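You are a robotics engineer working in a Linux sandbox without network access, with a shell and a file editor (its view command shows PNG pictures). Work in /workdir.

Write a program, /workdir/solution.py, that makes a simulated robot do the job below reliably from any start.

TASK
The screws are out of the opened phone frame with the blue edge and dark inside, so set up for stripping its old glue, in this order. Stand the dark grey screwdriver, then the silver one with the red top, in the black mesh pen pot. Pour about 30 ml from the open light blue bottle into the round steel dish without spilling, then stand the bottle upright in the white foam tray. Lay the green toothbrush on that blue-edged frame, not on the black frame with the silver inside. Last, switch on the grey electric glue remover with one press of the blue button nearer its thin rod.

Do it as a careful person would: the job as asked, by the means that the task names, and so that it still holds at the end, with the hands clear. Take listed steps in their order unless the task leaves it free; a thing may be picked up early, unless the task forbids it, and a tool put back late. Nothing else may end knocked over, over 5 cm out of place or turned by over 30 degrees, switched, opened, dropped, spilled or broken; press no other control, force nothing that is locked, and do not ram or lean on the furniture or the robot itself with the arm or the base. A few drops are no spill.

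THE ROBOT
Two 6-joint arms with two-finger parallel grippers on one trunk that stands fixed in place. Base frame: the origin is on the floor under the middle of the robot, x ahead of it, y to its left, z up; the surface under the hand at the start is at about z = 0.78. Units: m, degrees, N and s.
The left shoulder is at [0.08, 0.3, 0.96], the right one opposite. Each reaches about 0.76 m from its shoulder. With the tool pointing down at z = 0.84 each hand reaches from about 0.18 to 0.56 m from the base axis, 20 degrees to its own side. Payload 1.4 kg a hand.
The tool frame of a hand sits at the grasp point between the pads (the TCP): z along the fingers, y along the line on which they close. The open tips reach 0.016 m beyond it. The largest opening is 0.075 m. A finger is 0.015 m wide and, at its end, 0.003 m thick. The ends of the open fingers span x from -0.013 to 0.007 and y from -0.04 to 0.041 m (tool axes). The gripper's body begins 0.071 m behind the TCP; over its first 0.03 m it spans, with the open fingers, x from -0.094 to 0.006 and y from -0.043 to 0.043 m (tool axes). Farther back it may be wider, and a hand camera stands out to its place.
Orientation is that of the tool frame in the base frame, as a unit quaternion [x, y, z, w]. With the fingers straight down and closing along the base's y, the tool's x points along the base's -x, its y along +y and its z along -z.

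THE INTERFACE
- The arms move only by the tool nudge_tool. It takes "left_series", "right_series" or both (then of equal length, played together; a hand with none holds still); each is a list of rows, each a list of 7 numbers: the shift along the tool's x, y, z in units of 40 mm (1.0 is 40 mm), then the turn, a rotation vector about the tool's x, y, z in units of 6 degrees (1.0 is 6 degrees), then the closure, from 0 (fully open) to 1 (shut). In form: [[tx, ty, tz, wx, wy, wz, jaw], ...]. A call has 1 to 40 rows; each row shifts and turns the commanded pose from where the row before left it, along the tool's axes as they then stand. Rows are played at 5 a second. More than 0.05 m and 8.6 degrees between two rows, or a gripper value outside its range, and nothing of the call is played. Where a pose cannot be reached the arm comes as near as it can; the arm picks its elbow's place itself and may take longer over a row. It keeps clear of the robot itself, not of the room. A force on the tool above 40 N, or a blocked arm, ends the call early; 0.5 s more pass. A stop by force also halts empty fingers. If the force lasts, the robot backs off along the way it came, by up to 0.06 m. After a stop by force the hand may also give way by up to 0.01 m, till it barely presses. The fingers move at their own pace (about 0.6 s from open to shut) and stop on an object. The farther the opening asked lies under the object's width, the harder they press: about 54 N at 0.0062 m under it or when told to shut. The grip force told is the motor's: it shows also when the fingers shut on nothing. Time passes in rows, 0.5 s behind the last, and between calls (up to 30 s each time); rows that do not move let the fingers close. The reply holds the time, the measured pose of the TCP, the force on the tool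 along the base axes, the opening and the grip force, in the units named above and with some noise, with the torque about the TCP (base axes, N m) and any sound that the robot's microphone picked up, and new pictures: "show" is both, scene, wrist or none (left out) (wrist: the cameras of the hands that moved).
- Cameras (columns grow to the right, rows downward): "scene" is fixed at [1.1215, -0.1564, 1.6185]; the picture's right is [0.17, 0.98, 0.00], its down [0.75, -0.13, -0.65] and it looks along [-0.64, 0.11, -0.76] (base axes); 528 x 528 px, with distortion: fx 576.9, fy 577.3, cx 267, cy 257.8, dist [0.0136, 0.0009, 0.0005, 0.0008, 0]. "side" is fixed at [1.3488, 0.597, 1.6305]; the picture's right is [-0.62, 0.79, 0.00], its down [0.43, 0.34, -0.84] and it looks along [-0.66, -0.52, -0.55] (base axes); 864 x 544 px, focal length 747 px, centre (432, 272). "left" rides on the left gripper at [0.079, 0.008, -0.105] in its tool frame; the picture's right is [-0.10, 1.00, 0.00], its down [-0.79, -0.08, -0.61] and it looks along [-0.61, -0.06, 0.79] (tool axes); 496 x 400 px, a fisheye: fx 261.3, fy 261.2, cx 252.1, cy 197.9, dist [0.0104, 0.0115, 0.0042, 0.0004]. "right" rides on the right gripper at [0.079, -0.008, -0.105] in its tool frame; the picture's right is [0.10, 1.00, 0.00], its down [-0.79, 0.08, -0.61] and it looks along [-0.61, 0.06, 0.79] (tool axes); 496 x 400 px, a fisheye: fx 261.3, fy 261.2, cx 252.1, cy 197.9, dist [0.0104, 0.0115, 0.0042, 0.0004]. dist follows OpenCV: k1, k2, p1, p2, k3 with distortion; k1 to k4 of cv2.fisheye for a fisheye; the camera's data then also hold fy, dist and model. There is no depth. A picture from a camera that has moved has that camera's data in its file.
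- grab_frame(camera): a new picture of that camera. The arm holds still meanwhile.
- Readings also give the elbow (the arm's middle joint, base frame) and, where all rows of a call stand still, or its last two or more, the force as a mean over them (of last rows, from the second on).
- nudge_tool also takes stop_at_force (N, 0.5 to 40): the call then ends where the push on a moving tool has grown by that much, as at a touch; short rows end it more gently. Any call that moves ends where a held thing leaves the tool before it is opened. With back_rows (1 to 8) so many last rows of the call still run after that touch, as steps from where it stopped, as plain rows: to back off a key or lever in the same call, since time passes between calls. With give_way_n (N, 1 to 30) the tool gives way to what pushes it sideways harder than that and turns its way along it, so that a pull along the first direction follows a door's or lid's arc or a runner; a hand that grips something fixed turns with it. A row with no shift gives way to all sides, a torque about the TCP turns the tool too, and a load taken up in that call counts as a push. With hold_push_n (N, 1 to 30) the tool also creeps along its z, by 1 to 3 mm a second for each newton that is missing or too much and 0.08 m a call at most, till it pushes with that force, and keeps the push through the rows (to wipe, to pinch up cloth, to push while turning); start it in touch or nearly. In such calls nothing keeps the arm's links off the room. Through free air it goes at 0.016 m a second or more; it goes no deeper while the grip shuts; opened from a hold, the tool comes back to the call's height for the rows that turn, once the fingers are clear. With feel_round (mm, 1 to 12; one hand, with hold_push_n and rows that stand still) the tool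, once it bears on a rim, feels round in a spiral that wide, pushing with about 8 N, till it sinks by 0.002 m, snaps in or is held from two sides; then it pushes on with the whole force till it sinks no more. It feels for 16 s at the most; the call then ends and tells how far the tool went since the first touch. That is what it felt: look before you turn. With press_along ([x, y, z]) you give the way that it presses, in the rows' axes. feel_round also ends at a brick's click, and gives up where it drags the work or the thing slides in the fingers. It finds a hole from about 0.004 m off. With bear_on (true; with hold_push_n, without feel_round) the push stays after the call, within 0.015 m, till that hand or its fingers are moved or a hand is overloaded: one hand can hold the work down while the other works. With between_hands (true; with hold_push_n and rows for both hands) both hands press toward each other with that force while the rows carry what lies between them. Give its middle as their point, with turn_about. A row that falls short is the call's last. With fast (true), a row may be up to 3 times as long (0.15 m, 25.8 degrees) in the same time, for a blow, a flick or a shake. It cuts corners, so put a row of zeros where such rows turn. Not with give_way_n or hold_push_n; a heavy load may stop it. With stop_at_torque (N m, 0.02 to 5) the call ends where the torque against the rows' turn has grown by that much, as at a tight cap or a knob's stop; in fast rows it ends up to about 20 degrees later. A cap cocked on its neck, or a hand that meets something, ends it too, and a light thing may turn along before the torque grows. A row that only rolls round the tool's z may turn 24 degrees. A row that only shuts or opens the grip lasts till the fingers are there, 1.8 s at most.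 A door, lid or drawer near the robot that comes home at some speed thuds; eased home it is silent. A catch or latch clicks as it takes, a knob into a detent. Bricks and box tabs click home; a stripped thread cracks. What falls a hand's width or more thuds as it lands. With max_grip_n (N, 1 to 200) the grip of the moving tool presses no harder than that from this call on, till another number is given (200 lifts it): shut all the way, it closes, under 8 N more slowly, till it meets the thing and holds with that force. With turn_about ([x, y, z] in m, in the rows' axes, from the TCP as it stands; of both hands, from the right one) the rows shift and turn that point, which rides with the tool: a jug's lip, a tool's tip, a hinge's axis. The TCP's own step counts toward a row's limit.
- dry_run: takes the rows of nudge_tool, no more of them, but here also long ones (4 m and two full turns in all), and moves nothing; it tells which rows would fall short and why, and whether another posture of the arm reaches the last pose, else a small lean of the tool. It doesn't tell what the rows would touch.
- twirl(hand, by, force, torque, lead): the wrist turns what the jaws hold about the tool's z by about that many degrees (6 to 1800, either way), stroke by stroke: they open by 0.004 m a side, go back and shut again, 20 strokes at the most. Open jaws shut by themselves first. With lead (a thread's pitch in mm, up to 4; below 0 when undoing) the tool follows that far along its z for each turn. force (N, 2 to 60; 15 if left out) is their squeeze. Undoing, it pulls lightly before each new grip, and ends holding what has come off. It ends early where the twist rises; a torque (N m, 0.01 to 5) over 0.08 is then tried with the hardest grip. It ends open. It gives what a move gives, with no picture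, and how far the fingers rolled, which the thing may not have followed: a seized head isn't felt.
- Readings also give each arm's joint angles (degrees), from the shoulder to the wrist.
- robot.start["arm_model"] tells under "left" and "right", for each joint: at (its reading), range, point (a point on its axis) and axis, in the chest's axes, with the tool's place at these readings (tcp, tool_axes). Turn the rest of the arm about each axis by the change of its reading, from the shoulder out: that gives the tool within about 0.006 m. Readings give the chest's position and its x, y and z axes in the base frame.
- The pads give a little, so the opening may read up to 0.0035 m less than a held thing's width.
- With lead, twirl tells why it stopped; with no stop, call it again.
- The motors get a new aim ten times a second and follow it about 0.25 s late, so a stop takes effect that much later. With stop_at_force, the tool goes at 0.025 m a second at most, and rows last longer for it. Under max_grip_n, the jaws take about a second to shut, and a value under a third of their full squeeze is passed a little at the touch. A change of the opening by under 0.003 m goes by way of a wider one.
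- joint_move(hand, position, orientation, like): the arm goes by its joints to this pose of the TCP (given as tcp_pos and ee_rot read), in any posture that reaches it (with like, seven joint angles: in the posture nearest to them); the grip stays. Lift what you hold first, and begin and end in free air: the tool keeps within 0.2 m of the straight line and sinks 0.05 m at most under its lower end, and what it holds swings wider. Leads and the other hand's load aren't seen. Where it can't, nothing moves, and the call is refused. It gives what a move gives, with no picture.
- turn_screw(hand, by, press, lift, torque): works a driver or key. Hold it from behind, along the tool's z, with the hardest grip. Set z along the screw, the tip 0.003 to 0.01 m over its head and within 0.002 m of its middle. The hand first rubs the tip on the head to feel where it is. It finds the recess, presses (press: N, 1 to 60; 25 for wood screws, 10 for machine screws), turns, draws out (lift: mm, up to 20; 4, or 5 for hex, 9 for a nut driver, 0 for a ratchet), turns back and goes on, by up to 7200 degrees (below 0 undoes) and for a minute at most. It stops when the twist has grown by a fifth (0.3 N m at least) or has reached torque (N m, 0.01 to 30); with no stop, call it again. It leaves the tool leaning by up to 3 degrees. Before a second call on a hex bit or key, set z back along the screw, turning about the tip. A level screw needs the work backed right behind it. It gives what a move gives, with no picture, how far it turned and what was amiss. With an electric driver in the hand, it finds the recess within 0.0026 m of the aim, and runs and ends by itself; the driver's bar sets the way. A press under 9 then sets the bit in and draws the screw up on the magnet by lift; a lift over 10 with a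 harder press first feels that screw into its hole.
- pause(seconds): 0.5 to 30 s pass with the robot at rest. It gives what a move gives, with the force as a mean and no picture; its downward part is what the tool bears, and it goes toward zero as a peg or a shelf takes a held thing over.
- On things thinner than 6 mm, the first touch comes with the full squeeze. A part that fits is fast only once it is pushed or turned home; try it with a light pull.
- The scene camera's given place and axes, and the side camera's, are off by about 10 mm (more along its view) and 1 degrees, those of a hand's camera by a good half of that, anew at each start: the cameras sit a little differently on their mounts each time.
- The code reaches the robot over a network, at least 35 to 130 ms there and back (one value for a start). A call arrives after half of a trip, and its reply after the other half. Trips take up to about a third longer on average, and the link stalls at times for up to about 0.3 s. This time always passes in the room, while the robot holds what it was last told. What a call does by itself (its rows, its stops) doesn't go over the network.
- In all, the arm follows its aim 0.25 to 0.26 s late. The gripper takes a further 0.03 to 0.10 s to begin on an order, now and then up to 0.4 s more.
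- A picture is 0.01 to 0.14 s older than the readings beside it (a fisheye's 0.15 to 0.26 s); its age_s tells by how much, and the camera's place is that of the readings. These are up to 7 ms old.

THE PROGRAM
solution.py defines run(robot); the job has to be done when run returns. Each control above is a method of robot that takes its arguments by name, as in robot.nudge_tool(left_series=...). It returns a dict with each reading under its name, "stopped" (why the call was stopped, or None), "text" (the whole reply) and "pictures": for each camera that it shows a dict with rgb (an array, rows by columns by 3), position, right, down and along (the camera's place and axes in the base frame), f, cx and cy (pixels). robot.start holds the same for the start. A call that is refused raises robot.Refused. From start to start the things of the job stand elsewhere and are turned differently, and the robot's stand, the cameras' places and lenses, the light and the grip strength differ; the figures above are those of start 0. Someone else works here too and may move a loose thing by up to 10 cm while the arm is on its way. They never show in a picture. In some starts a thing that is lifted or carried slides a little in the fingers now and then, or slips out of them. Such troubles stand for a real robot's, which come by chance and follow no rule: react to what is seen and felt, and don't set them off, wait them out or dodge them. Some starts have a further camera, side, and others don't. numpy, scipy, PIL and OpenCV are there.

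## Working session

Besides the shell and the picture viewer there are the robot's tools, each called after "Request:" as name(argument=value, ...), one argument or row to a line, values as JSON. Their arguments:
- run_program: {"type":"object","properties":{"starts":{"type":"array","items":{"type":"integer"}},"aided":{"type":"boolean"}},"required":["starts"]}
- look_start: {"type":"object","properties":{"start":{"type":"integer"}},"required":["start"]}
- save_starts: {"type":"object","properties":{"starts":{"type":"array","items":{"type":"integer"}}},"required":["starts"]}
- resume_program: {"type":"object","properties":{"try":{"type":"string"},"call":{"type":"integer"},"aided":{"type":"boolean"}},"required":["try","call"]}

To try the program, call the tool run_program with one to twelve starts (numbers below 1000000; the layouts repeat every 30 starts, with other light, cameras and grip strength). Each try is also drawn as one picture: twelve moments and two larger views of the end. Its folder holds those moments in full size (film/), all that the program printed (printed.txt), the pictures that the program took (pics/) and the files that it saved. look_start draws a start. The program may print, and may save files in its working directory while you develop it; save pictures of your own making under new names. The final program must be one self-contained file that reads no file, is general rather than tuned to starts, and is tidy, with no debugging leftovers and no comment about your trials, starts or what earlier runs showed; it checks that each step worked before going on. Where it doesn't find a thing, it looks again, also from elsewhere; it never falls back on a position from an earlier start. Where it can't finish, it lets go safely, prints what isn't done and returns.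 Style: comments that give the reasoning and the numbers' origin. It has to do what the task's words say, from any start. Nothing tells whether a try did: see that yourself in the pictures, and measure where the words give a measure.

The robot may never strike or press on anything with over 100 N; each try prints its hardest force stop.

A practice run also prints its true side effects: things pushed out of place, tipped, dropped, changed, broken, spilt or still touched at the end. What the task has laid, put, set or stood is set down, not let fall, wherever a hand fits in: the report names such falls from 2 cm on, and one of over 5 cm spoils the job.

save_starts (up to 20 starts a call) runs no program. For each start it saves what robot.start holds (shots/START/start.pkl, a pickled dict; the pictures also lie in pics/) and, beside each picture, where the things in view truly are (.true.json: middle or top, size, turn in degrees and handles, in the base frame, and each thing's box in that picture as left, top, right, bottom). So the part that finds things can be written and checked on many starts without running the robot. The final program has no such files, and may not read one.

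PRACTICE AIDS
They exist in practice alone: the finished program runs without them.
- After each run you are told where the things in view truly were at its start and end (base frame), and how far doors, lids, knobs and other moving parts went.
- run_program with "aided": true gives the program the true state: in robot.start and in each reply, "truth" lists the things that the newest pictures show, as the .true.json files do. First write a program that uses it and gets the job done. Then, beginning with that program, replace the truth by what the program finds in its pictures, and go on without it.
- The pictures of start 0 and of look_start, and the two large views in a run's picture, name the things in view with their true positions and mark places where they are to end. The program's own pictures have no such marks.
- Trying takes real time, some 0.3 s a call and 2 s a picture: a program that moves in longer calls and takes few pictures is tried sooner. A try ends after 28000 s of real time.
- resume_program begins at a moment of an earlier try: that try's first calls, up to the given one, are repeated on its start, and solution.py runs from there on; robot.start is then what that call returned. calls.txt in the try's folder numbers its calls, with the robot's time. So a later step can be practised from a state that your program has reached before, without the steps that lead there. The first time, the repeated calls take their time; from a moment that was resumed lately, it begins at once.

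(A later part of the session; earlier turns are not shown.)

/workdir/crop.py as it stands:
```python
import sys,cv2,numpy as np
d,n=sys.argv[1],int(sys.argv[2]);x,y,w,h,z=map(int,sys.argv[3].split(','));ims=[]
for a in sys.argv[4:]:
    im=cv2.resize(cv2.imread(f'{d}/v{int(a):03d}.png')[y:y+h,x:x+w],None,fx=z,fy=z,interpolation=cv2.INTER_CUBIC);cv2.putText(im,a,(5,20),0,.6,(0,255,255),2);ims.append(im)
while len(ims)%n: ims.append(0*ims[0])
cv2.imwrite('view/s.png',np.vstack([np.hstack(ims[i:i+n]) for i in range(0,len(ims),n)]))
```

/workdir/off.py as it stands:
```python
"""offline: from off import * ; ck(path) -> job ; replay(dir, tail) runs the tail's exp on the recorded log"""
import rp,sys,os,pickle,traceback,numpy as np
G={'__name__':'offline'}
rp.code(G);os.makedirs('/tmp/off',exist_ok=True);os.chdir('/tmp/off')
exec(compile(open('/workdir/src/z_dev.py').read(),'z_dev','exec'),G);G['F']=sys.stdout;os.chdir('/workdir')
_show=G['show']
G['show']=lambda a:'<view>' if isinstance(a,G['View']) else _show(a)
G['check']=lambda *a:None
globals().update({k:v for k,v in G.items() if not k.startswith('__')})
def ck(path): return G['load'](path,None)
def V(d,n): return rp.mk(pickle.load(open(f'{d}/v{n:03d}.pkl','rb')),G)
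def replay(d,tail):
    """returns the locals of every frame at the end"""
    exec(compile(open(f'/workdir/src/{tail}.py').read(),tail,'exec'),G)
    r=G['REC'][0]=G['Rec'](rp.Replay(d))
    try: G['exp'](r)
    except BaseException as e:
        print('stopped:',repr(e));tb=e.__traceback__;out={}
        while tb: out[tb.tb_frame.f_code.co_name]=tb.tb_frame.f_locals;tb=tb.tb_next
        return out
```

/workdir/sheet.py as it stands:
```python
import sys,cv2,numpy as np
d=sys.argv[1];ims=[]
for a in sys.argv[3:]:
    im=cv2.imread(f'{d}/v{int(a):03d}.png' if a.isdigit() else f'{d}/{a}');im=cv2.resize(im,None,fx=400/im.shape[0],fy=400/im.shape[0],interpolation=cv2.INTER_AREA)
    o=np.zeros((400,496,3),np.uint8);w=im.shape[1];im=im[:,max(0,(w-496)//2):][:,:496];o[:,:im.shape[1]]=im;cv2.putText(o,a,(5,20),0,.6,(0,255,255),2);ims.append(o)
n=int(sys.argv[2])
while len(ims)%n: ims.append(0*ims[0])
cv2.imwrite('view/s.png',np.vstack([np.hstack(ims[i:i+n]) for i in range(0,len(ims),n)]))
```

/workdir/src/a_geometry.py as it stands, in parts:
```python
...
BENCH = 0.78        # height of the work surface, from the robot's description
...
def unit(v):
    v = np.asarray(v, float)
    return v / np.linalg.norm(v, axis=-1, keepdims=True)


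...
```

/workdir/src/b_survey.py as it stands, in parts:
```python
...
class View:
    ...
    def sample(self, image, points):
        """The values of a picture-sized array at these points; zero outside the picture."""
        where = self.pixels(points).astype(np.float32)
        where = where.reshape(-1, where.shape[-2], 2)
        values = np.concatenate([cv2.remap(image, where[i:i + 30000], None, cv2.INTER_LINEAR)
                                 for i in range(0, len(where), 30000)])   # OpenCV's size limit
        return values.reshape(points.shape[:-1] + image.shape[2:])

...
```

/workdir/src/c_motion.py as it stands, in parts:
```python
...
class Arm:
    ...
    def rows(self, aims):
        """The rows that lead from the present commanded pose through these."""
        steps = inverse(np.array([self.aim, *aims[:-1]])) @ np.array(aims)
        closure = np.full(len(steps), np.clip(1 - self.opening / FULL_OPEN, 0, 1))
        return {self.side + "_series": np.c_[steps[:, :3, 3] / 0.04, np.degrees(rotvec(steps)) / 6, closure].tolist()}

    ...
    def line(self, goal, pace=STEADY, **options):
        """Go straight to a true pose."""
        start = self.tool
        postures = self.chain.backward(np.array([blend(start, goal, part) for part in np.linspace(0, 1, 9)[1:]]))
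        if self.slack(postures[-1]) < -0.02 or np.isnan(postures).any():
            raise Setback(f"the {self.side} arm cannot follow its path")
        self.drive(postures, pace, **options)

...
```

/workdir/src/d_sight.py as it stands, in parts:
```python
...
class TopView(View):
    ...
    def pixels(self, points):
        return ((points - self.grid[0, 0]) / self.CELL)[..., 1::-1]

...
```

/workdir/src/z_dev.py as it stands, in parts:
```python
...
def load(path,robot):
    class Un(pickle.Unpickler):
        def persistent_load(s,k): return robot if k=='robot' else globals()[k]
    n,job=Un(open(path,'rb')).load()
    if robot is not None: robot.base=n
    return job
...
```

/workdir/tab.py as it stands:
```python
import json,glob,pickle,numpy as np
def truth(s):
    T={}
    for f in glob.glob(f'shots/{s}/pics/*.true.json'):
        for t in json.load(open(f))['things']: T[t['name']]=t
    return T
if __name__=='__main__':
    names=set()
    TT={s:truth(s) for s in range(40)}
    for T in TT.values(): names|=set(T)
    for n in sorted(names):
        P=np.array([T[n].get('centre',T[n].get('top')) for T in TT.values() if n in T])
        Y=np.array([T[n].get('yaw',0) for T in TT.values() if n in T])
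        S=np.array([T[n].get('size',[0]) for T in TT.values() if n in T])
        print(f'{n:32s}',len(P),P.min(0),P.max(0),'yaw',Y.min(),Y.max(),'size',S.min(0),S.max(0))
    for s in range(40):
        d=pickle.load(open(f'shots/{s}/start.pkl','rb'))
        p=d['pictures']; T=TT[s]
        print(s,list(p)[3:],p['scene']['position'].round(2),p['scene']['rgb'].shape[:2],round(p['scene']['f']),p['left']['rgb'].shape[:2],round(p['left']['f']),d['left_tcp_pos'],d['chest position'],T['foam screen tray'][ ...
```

```bash
cd /workdir && cat runs/019_start0/out.txt | grep -v "truth. alcohol" | cut -c1-200; python3 sheet.py runs/019_start0 4 $(grep inspect runs/019_start0/out.txt | awk '{print substr($7,3)}')
```

```text
  58    1 put light blue bottle right 0.7816 [-1.458  1.928 -0.26   0.076]
  61    1 glance options 238 0.5039 0.2132 61.7055
  61    1 glance options 195 0.8436 0.2013 42.2848
   [truth] steel contact pin [0.568, -0.273, 0.781] -> [0.568, -0.1, 0.781] -94.0 1 call 63
   [truth] phone screw [0.632, -0.004, 0.781] -> [0.616, -0.002, 0.781] -22.0 54 call 66
   [truth] phone screw [0.616, -0.002, 0.781] -> [0.632, -0.004, 0.781] -164.0 55 call 67
   [truth] phone screw [0.632, -0.004, 0.781] -> [0.616, -0.002, 0.781] -22.0 54 call 67
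  69    2 inspect 0 <v001 right> <v002 right> <v003 scene> <v004 side>
== checkpoint ready call 69
  72    2 tilt 78 168.3000 77.1654 [-0.004  0.012  0.087] <v005 right> <v006 scene> 0.0361 77 [0.813, 0.891]
  73    2 tilt 78 170.6000 77.0497 [-0.004  0.012  0.087] <v007 right> 0.0361 77 [0.812, 0.891]
  74    2 tilt 78 174.2000 77.0494 [-0.004  0.012  0.087] <v008 right> 0.0361 77 [0.812, 0.891]
   [truth] phone screw [0.616, -0.002, 0.781] -> [0.632, -0.004, 0.781] -164.0 55 call 77
   [truth] phone screw [0.632, -0.004, 0.781] -> [0.616, -0.002, 0.781] -22.0 54 call 80
   [truth] phone screw [0.616, -0.002, 0.781] -> [0.632, -0.004, 0.781] -164.0 55 call 81
   [truth] phone screw [0.632, -0.004, 0.781] -> [0.616, -0.002, 0.781] -22.0 54 call 81
  83    2 inspect 78 <v009 right> <v010 right> <v011 scene> <v012 side>
  86    2 tilt 82 190.6000 81.0267 [-0.003  0.012  0.086] <v013 right> <v014 scene> 0.0361 80 [0.819, 0.89]
  87    3 tilt 82 192.9000 81.0247 [-0.003  0.011  0.086] <v015 right> 0.0361 81 [0.819, 0.89]
  88    3 tilt 82 196.5000 81.0256 [-0.003  0.012  0.085] <v016 right> 0.0361 81 [0.819, 0.89]
   [truth] phone screw [0.616, -0.002, 0.781] -> [0.632, -0.004, 0.781] -164.0 55 call 91
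   [truth] phone screw [0.632, -0.004, 0.781] -> [0.616, -0.002, 0.781] -22.0 54 call 94
   [truth] phone screw [0.616, -0.002, 0.781] -> [0.632, -0.004, 0.781] -164.0 55 call 95
   [truth] phone screw [0.632, -0.004, 0.781] -> [0.616, -0.002, 0.781] -22.0 54 call 95
  97    3 inspect 82 <v017 right> <v018 right> <v019 scene> <v020 side>
 100    3 tilt 85 214.1000 84.0008 [-0.004  0.011  0.084] <v021 right> <v022 scene> 0.0361 83 [0.823, 0.888]
 101    3 tilt 85 216.3000 84.0003 [-0.004  0.011  0.084] <v023 right> 0.0361 83 [0.823, 0.888]
 102    3 tilt 85 219.9000 83.9998 [-0.004  0.011  0.084] <v024 right> 0.0361 84 [0.823, 0.888]
   [truth] phone screw [0.616, -0.002, 0.781] -> [0.632, -0.004, 0.781] -164.0 55 call 105
   [truth] phone screw [0.632, -0.004, 0.781] -> [0.616, -0.002, 0.781] -22.0 54 call 108
   [truth] phone screw [0.616, -0.002, 0.781] -> [0.632, -0.004, 0.781] -164.0 55 call 109
   [truth] phone screw [0.632, -0.004, 0.781] -> [0.616, -0.002, 0.781] -22.0 54 call 109
 111    4 inspect 85 <v025 right> <v026 right> <v027 scene> <v028 side>
 114    4 tilt 88 237.7000 86.7015 [-0.004  0.011  0.084] <v029 right> <v030 scene> 0.0359 86 [0.829, 0.888]
 115    4 tilt 88 240.0000 86.8191 [-0.004  0.011  0.083] <v031 right> 0.0359 86 [0.829, 0.888]
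 116    4 tilt 88 243.6000 86.8186 [-0.004  0.011  0.083] <v032 right> 0.0359 86 [0.829, 0.888]
   [truth] phone screw [0.616, -0.002, 0.781] -> [0.632, -0.004, 0.781] -164.0 55 call 119
   [truth] phone screw [0.632, -0.004, 0.781] -> [0.616, -0.002, 0.781] -22.0 54 call 122
   [truth] phone screw [0.616, -0.002, 0.781] -> [0.632, -0.004, 0.781] -164.0 55 call 123
   [truth] phone screw [0.632, -0.004, 0.781] -> [0.616, -0.002, 0.781] -22.0 54 call 123
 125    4 inspect 88 <v033 right> <v034 right> <v035 scene> <v036 side>
 128    4 tilt 91 261.9000 89.9067 [-0.003  0.01   0.084] <v037 right> <v038 scene> 0.0359 90 [0.836, 0.888]
 129    4 tilt 91 264.2000 89.9063 [-0.003  0.01   0.084] <v039 right> 0.0359 90 [0.836, 0.888]
 130    4 tilt 91 267.8000 89.9058 [-0.003  0.01   0.084] <v040 right> 0.0359 90 [0.836, 0.888]
   [truth] phone screw [0.616, -0.002, 0.781] -> [0.632, -0.004, 0.781] -164.0 55 call 133
   [truth] phone screw [0.632, -0.004, 0.781] -> [0.616, -0.002, 0.781] -22.0 54 call 136
   [truth] phone screw [0.616, -0.002, 0.781] -> [0.632, -0.004, 0.781] -164.0 55 call 137
   [truth] phone screw [0.632, -0.004, 0.781] -> [0.616, -0.002, 0.781] -22.0 54 call 137
 139    5 inspect 91 <v041 right> <v042 right> <v043 scene> <v044 side>
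 142    5 tilt 95 286.8000 93.9107 [-0.002  0.01   0.085] <v045 right> <v046 scene> 0.0359 94 [0.839, 0.897]
 143    5 tilt 95 289.2000 93.9098 [-0.002  0.01   0.085] <v047 right> 0.0357 94 [0.839, 0.897]
 144    5 tilt 95 292.8000 93.9093 [-0.002  0.01   0.085] <v048 right> 0.0357 94 [0.839, 0.897]
   [truth] phone screw [0.616, -0.002, 0.781] -> [0.632, -0.004, 0.781] -164.0 55 call 147
   [truth] phone screw [0.632, -0.004, 0.781] -> [0.616, -0.002, 0.781] -22.0 54 call 150
   [truth] phone screw [0.616, -0.002, 0.781] -> [0.632, -0.004, 0.781] -164.0 55 call 151
   [truth] phone screw [0.632, -0.004, 0.781] -> [0.616, -0.002, 0.781] -22.0 54 call 151
 153    5 inspect 95 <v049 right> <v050 right> <v051 scene> <v052 side>
 156    6 tilt 104 313.3000 102.9096 [-0.001  0.008  0.086] <v053 right> <v054 scene> 0.0357 103 [0.841, 0.917]
 157    6 tilt 104 315.6000 102.9092 [-0.001  0.008  0.086] <v055 right> 0.0357 103 [0.841, 0.917]
 158    6 tilt 104 319.2000 102.9487 [-0.001  0.008  0.086] <v056 right> 0.0357 103 [0.841, 0.917]
   [truth] phone screw [0.616, -0.002, 0.781] -> [0.632, -0.004, 0.781] -164.0 55 call 161
   [truth] phone screw [0.632, -0.004, 0.781] -> [0.616, -0.002, 0.781] -22.0 54 call 162
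   [truth] phone screw [0.616, -0.002, 0.781] -> [0.632, -0.004, 0.781] -164.0 55 call 163
   [truth] phone screw [0.632, -0.004, 0.781] -> [0.616, -0.002, 0.781] -22.0 54 call 163
   [truth] phone screw [0.616, -0.002, 0.781] -> [0.632, -0.004, 0.781] -164.0 55 call 164
   [truth] phone screw [0.632, -0.004, 0.781] -> [0.616, -0.002, 0.781] -22.0 54 call 164
   [truth] phone screw [0.616, -0.002, 0.781] -> [0.632, -0.004, 0.781] -164.0 55 call 165
   [truth] phone screw [0.632, -0.004, 0.781] -> [0.616, -0.002, 0.781] -22.0 54 call 165
 167    6 inspect 104 <v057 right> <v058 right> <v059 scene> <v060 side>
```

View /workdir/view/s.png

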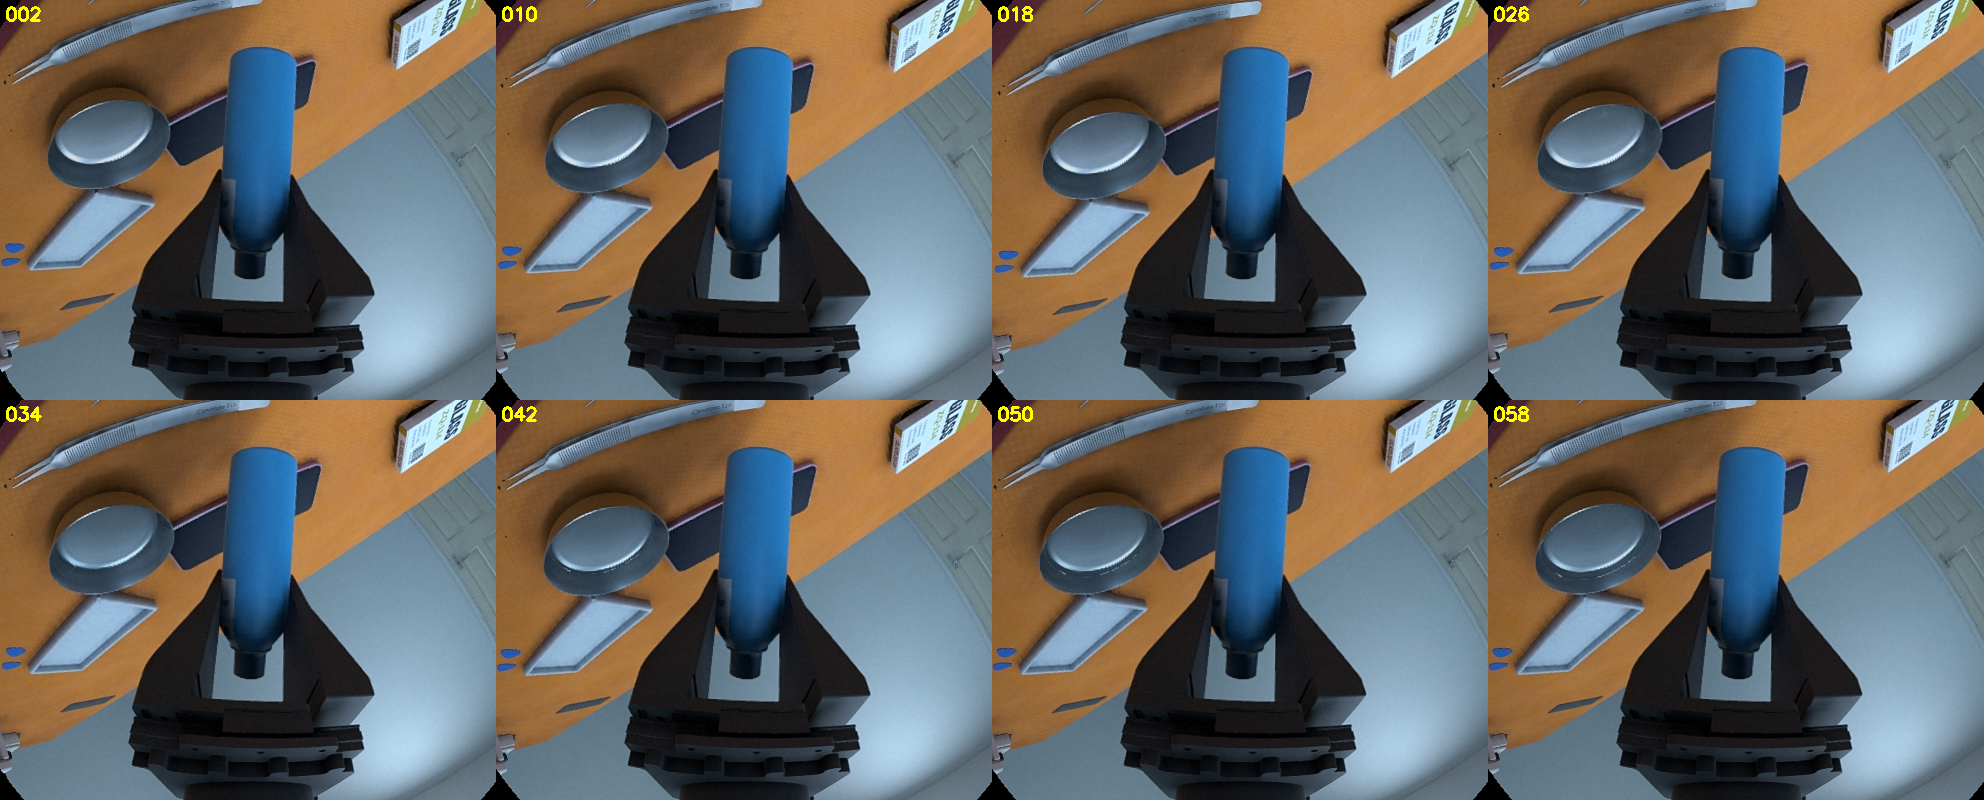

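```bash
cd /workdir && cat > dishcrop.py <<'E'
import sys,cv2,numpy as np
from off import *
d=sys.argv[1];c=np.array([float(v) for v in sys.argv[2].split(',')]);ims=[]
for a in sys.argv[3:]:
    v=V(d,int(a));u=v.pixels(c[None])[0];r=int(np.linalg.norm(v.pixels((c+.06*v.frame[:3,0])[None])[0]-u))
    im=cv2.getRectSubPix(np.ascontiguousarray(v.lens['rgb'][...,::-1]),(2*r,2*r),(float(u[0]),float(u[1])));im=cv2.resize(im,(480,480),interpolation=cv2.INTER_CUBIC);cv2.putText(im,a,(5,20),0,.6,(0,255,255),2);ims.append(im)
while len(ims)%4: ims.append(0*ims[0])
cv2.imwrite('view/s.png',np.vstack([np.hstack(ims[i:i+4]) for i in range(0,len(ims),4)]))
E
python3 dishcrop.py runs/019_start0 .646,-.1515,.793 2 10 18 26 34 42 50 58; cp view/s.png view/s1.png;python3 dishcrop.py runs/019_start0 .646,-.1515,.793 1 9 17 25 33 41 49 57
```

```text
(no output)
```

View /workdir/view/s1.png

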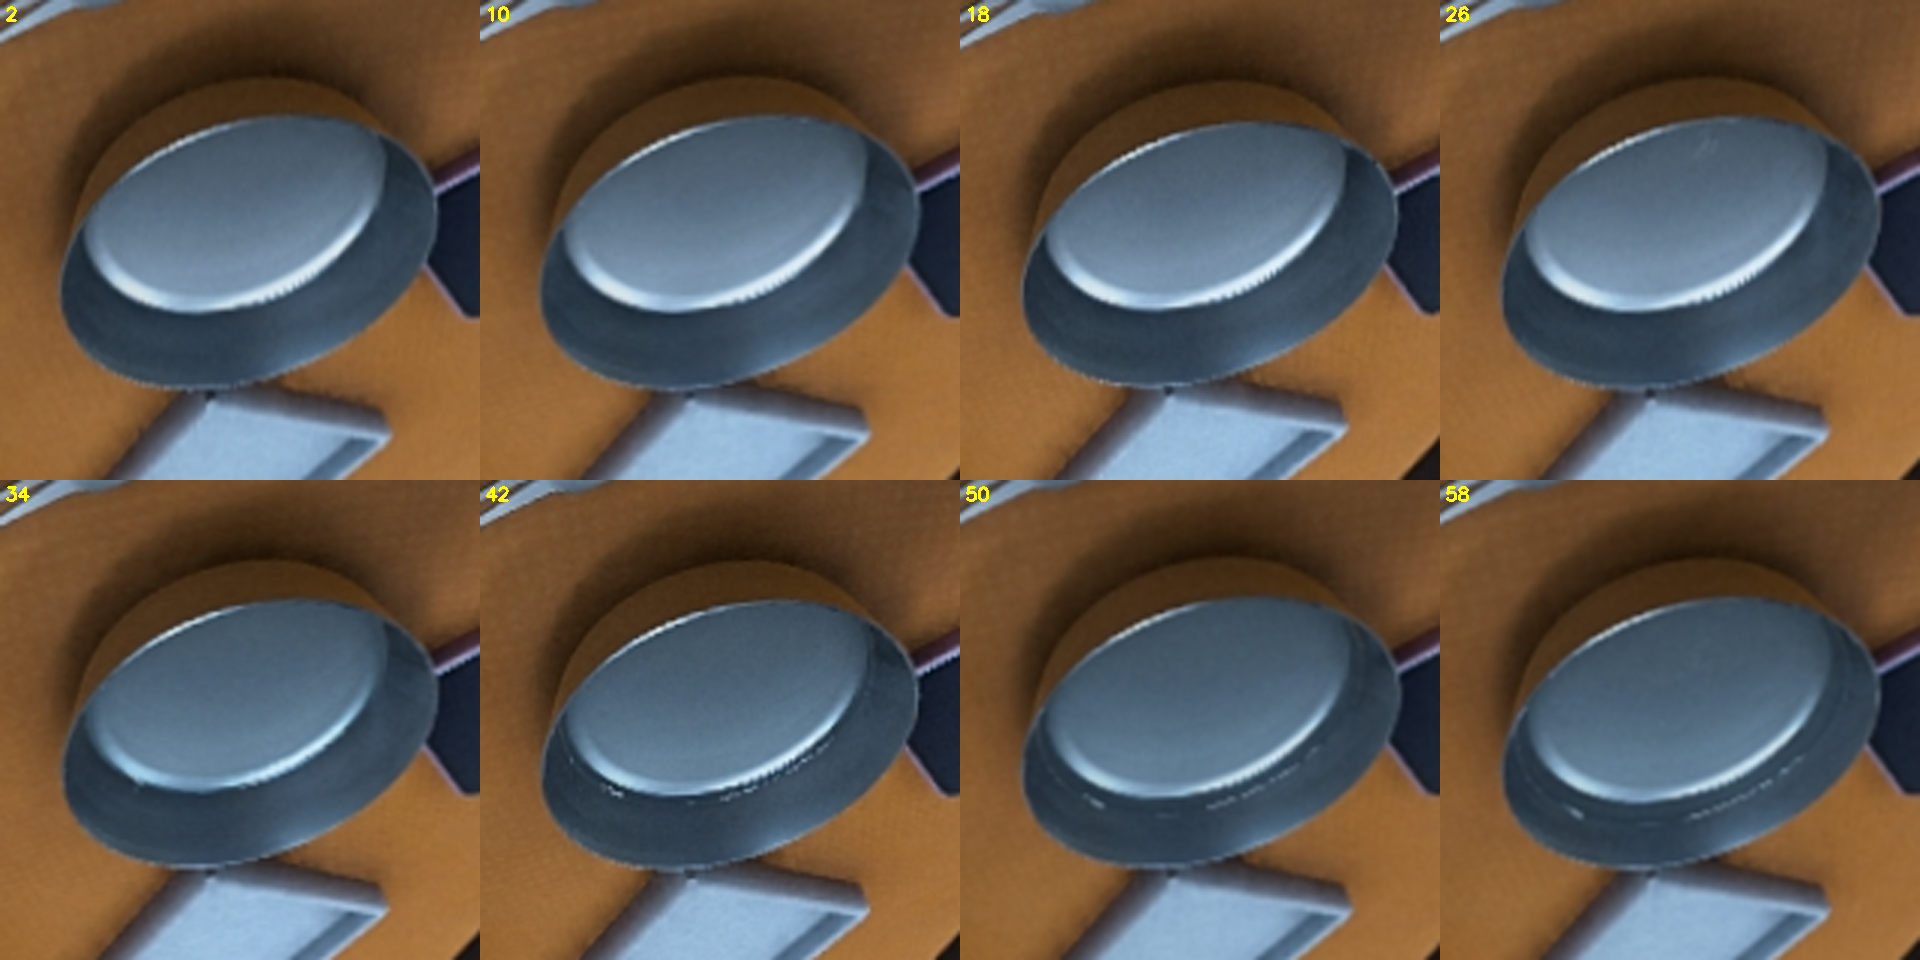

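View /workdir/view/s.png

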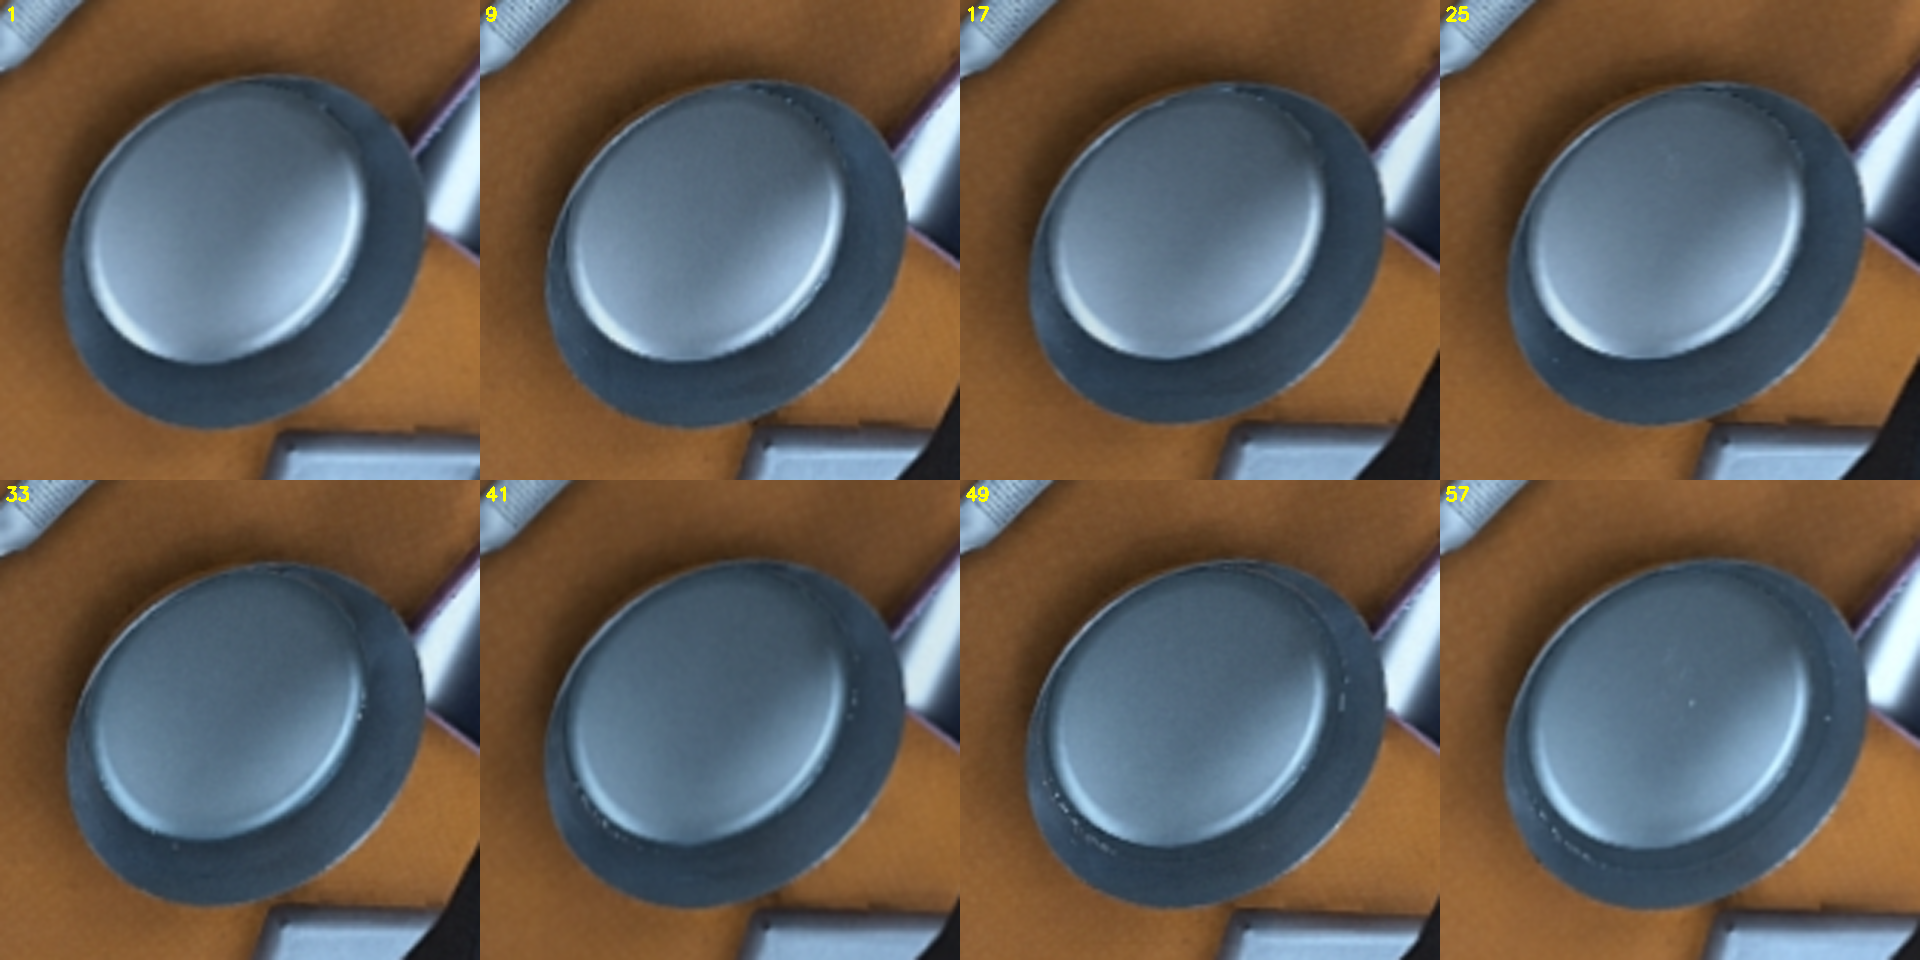

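```bash
cd /workdir && python3 crop.py runs/019_start0 6 170,200,160,120,2 21 23 24 29 31 32 37 39 40 45 47 48 53 55 56 && cp view/s.png view/s1.png && python3 crop.py runs/019_start0 3 150,290,120,110,4 22 30 38 46 54 14
```

```text
(no output)
```

View /workdir/view/s1.png

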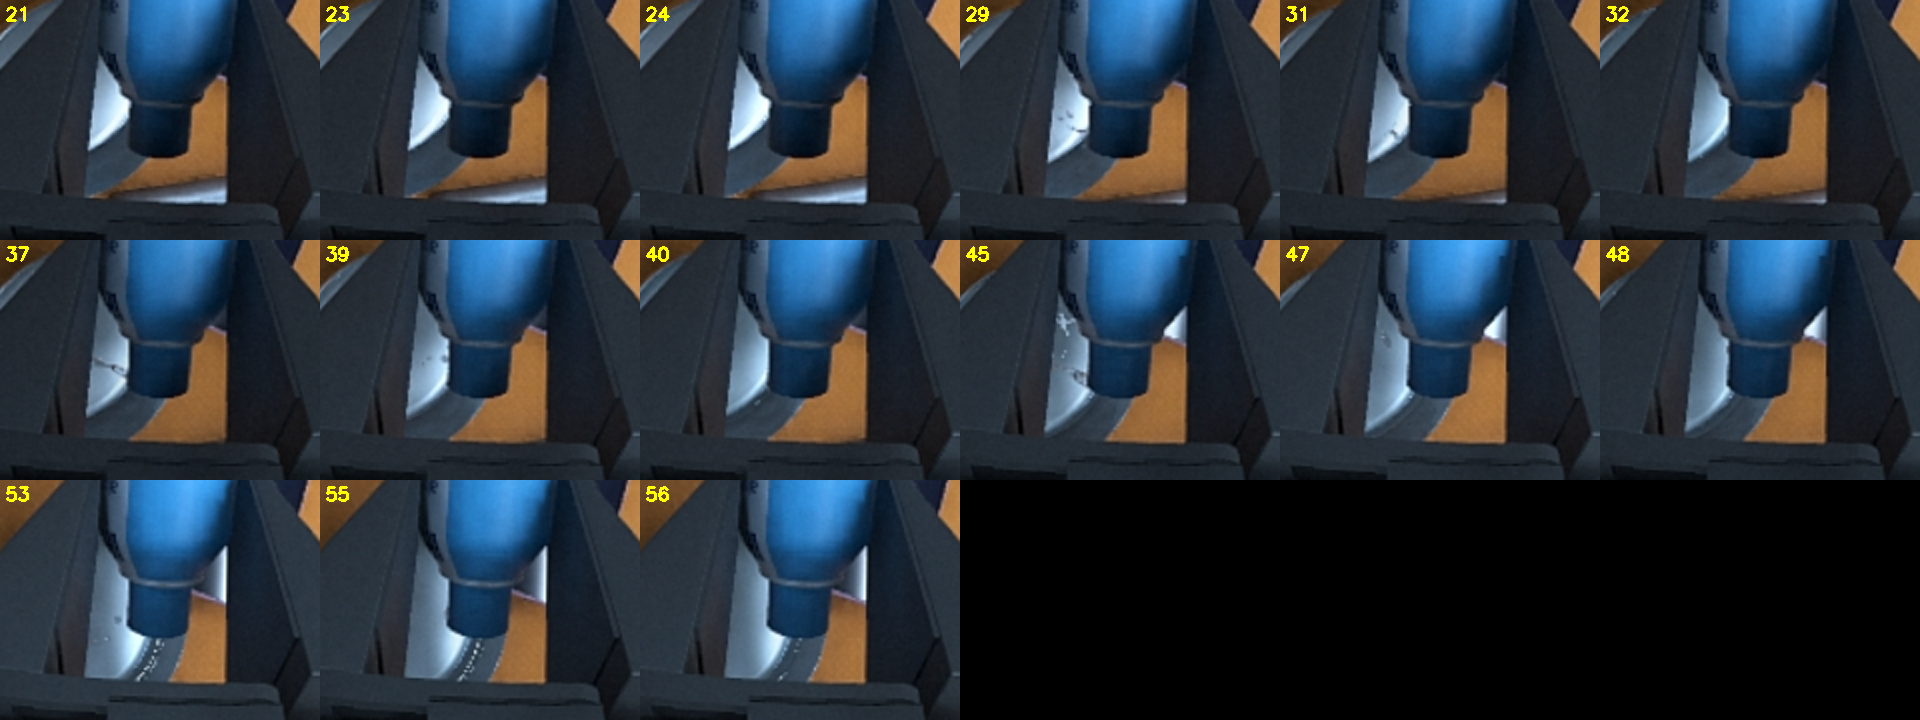

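View /workdir/view/s.png

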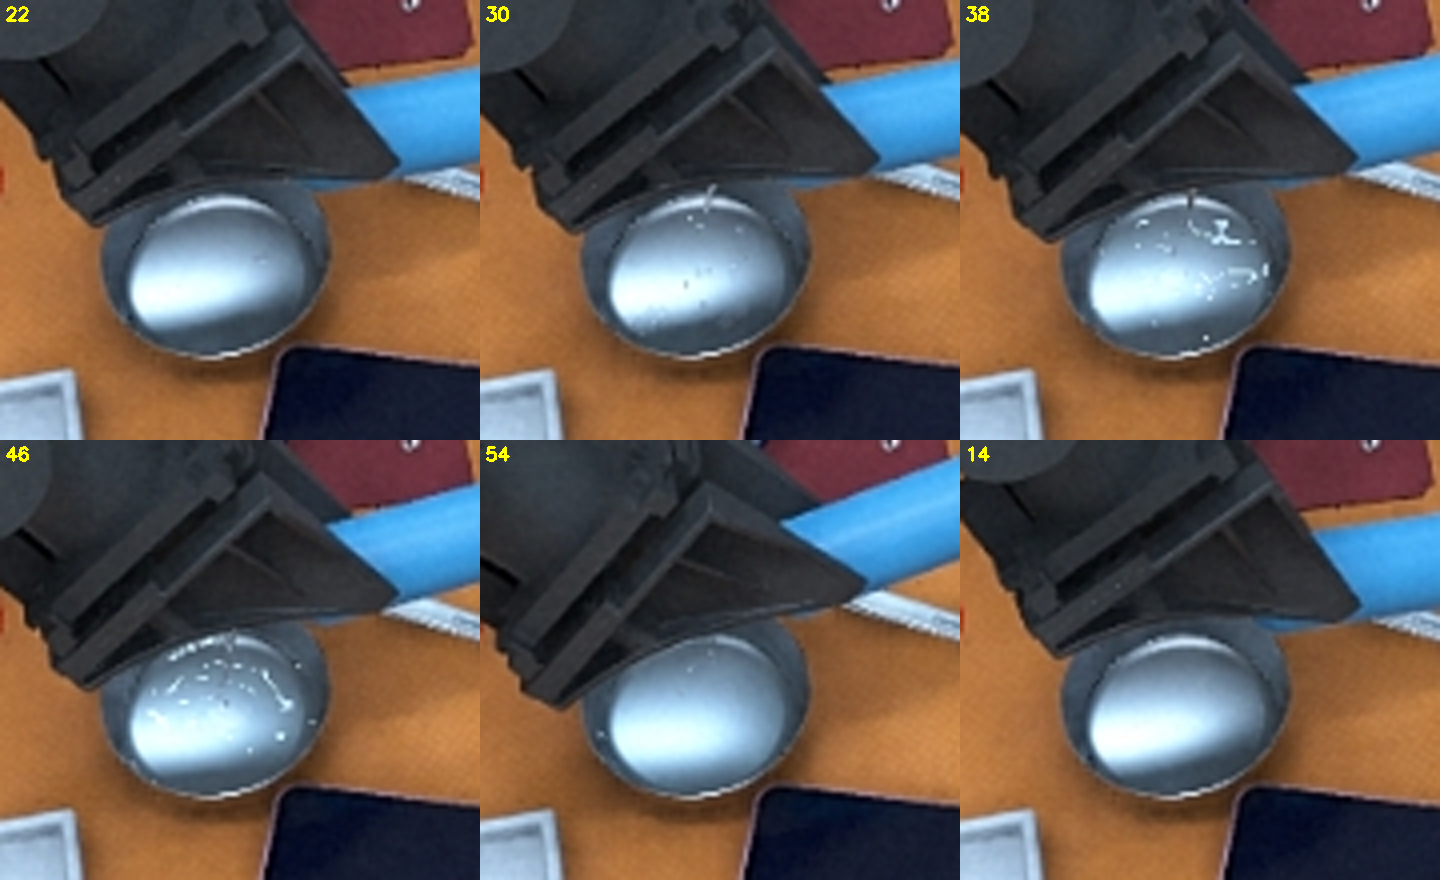

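```bash
cd /workdir && cat > t_lev.py <<'E'
from off import *
from scipy.optimize import minimize
import rp
def rimfit(v,c,R=.045,H=.025,free=False):
    """align the outer silhouette of the rim: where blue-grey turns to orange"""
    ang=np.linspace(0,2*np.pi,120,endpoint=False);d=np.c_[np.cos(ang),np.sin(ang),0*ang]
    img=np.ascontiguousarray(v.smooth[...,0]-v.smooth[...,2])
    c=np.r_[c[:2],BENCH+H]
    for reach in (.008,.003,.002):
        st=np.linspace(-reach,reach,41)
        prof=v.sample(img,c+d[:,None]*(R+st)[:,None])
        g=np.gradient(ndimage.gaussian_filter1d(prof,.0004/(st[1]-st[0]),axis=1),axis=1);k=g.argmax(1);w=g.max(1)
        pts=c+d*(R+st[k])[:,None];pix=v.pixels(pts)
        ok=w>.3*np.median(w)
        def res(p):
            q=v.pixels(c+p+d*R);t=unit(np.roll(q,1,0)-np.roll(q,-1,0));return ((pix-q)*t[:,::-1]*[1,-1]).sum(1)[ok]
        from scipy.optimize import least_squares
        s=least_squares(res,np.zeros(3),loss='cauchy',f_scale=.4,x_scale=.001);c=c+s.x
    return c,np.median(abs(s.fun))
if __name__=='__main__':
    d='runs/019_start0';c0=np.array([.646,-.1515,.78]);rows=[]
    for ids in ([2,10,18,26,34,42,50,58],[1,9,17,25,33,41,49,57]):
        row=[]
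        for n in ids:
            v=V(d,n);c,e=rimfit(v,c0);print(n,1000*c,e,np.degrees(np.arccos(unit(v.eye-c)[2])))
            a0=np.arctan2(*(c-v.eye)[1::-1]);ang=a0+np.linspace(-1.5,1.5,230);z=np.linspace(.003,-.035,380)
            r=.0445+z*(.004/.025)
            P=c+np.stack([r[:,None]*np.cos(ang),r[:,None]*np.sin(ang),z[:,None]+0*ang],-1)
            im=v.sample(v.lens['rgb'].astype(np.float32),P);im=np.clip(im*1.5,0,255).astype(np.uint8)[...,::-1].copy()
            for k in range(0,36,5): cv2.line(im,(0,30+10*k),(8,30+10*k),(0,255,255))
            row.append(im)
        rows.append(np.hstack(row))
    cv2.imwrite('view/s.png',np.vstack(rows))
E
python3 t_lev.py
```

```text
2 [ 645.991 -149.687  804.906] 0.1309050139550414 50.71707520508879
10 [ 646.192 -149.727  804.648] 0.13600016536657308 51.23240713798748
18 [ 646.213 -149.731  805.122] 0.1392675838569225 52.53682726388359
26 [ 646.428 -149.75   804.791] 0.14542118388224878 51.55354970867462
34 [ 646.158 -149.65   805.087] 0.1339731115345581 51.80923732275881
42 [ 646.465 -150.063  805.144] 0.1483073226538455 51.96698692896146
50 [ 646.48  -149.51   804.805] 0.1541066169447873 51.56215369597232
58 [ 646.522 -149.62   804.959] 0.13463171232911114 51.54637763282525
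1 [ 646.479 -152.768  805.795] 0.13402577214905964 31.37021912643601
9 [ 646.934 -153.075  806.206] 0.09228218382552167 33.42846633687746
17 [ 647.218 -152.82   806.036] 0.13209767347843737 33.947890765498286
25 [ 647.097 -153.068  805.962] 0.09361959965090327 33.934575400860375
33 [ 647.096 -153.146  806.067] 0.11875978812779764 33.87051948536988
41 [ 646.846 -153.071  806.069] 0.0952372948441236 32.583157124254114
49 [ 647.146 -153.137  805.93 ] 0.10410376253408712 32.36852724955443
57 [ 647.126 -153.089  806.021] 0.13147870946952717 32.452954089083306
```

View /workdir/view/s.png

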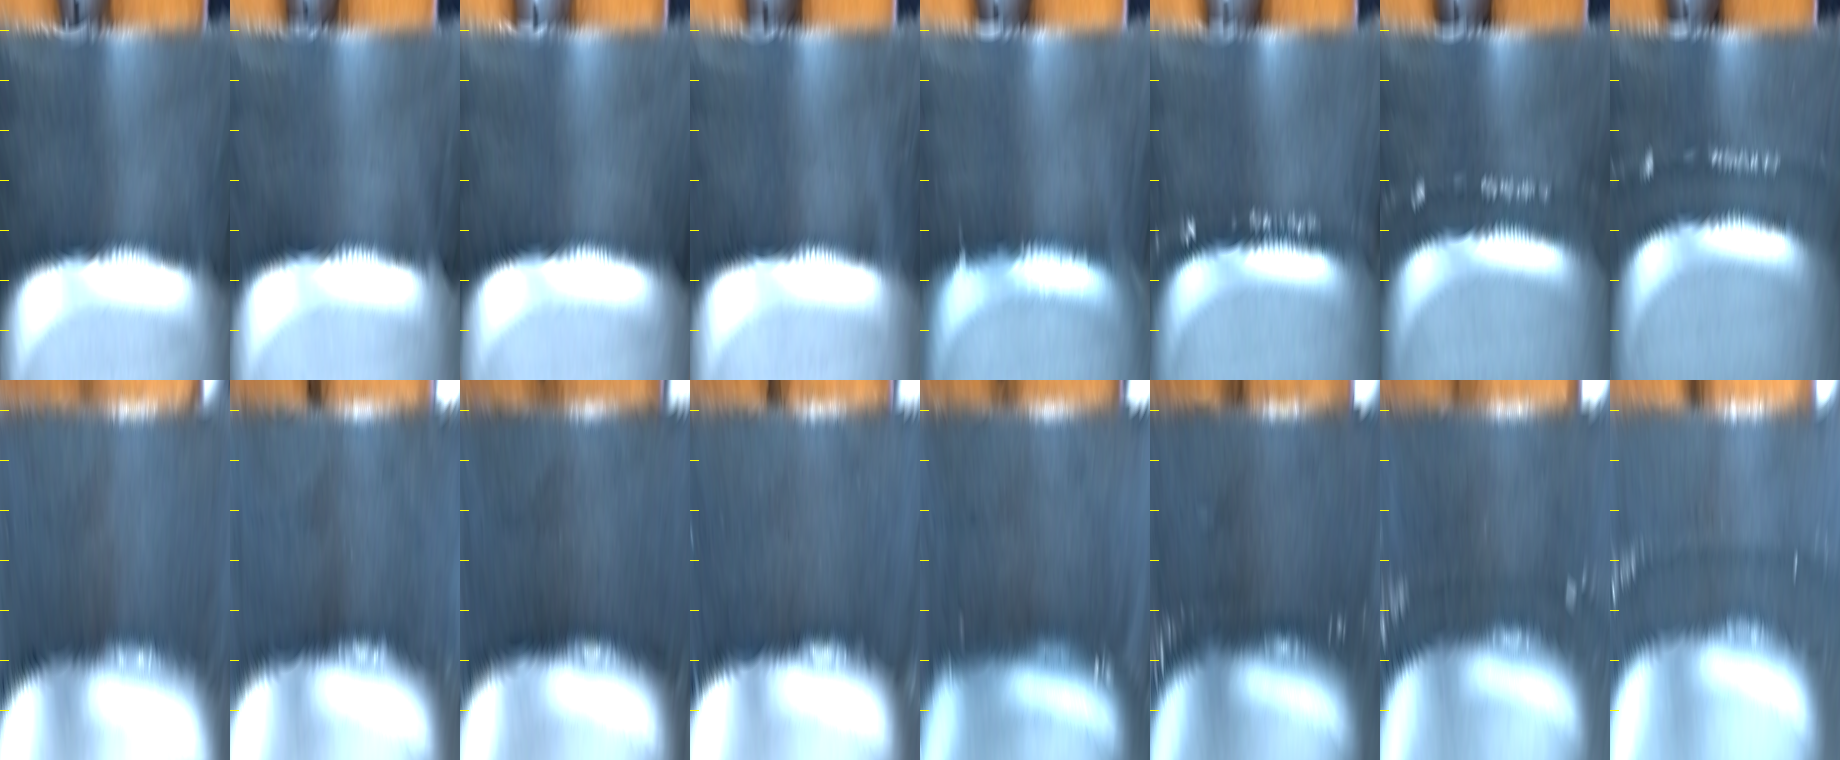

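```bash
cd /workdir && cat > t_lev2.py <<'E'
from t_lev import *
import tab
from scipy.optimize import least_squares
d='runs/019_start0';c0=np.array([.646,-.1515,.78])
import json,glob
for f in glob.glob('shots/0/*scene*.true.json')+glob.glob('shots/0/pics/*scene*.true.json'):
    J=json.load(open(f));J=J if isinstance(J,list) else J.get('things',J)
    for t in J:
        if 'dish' in t['name'] or 'bottle' in t['name']: print(t)
rows=[]
for rb in (.0405,.038,.0365):
  row=[]
  for n in (2,42,50,58,1,41,49,57):
    v=V(d,n);c,e=rimfit(v,c0)
    a0=np.arctan2(*(c-v.eye)[1::-1]);ang=a0+np.linspace(-1.7,1.7,230);z=np.linspace(.003,-.03,330)
    r=.0445+z*((.0445-rb)/.025)
    P=c+np.stack([r[:,None]*np.cos(ang),r[:,None]*np.sin(ang),z[:,None]+0*ang],-1)
    im=v.sample(v.lens['rgb'].astype(np.float32),P);im=np.clip(im*1.7-30,0,255).astype(np.uint8)[...,::-1].copy()
    for k in range(0,31,5): cv2.line(im,(0,30+10*k),(8,30+10*k),(0,255,255))
    row.append(im)
  rows.append(np.hstack(row))
cv2.imwrite('view/s.png',np.vstack(rows))
E
python3 t_lev2.py | tail -4
```

```text
{'name': 'alcohol bottle', 'centre': [0.619, -0.291, 0.841], 'size': [0.037, 0.037, 0.123], 'yaw': -57.0, 'tilt': 0, 'foot_top_z': [0.78, 0.903], 'box': [106, 315, 140, 371]}
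{'name': 'steel screw dish', 'centre': [0.64, -0.17, 0.792], 'size': [0.092, 0.09, 0.025], 'yaw': -90.0, 'tilt': 0, 'foot_top_z': [0.78, 0.805], 'box': [175, 329, 232, 382]}
```

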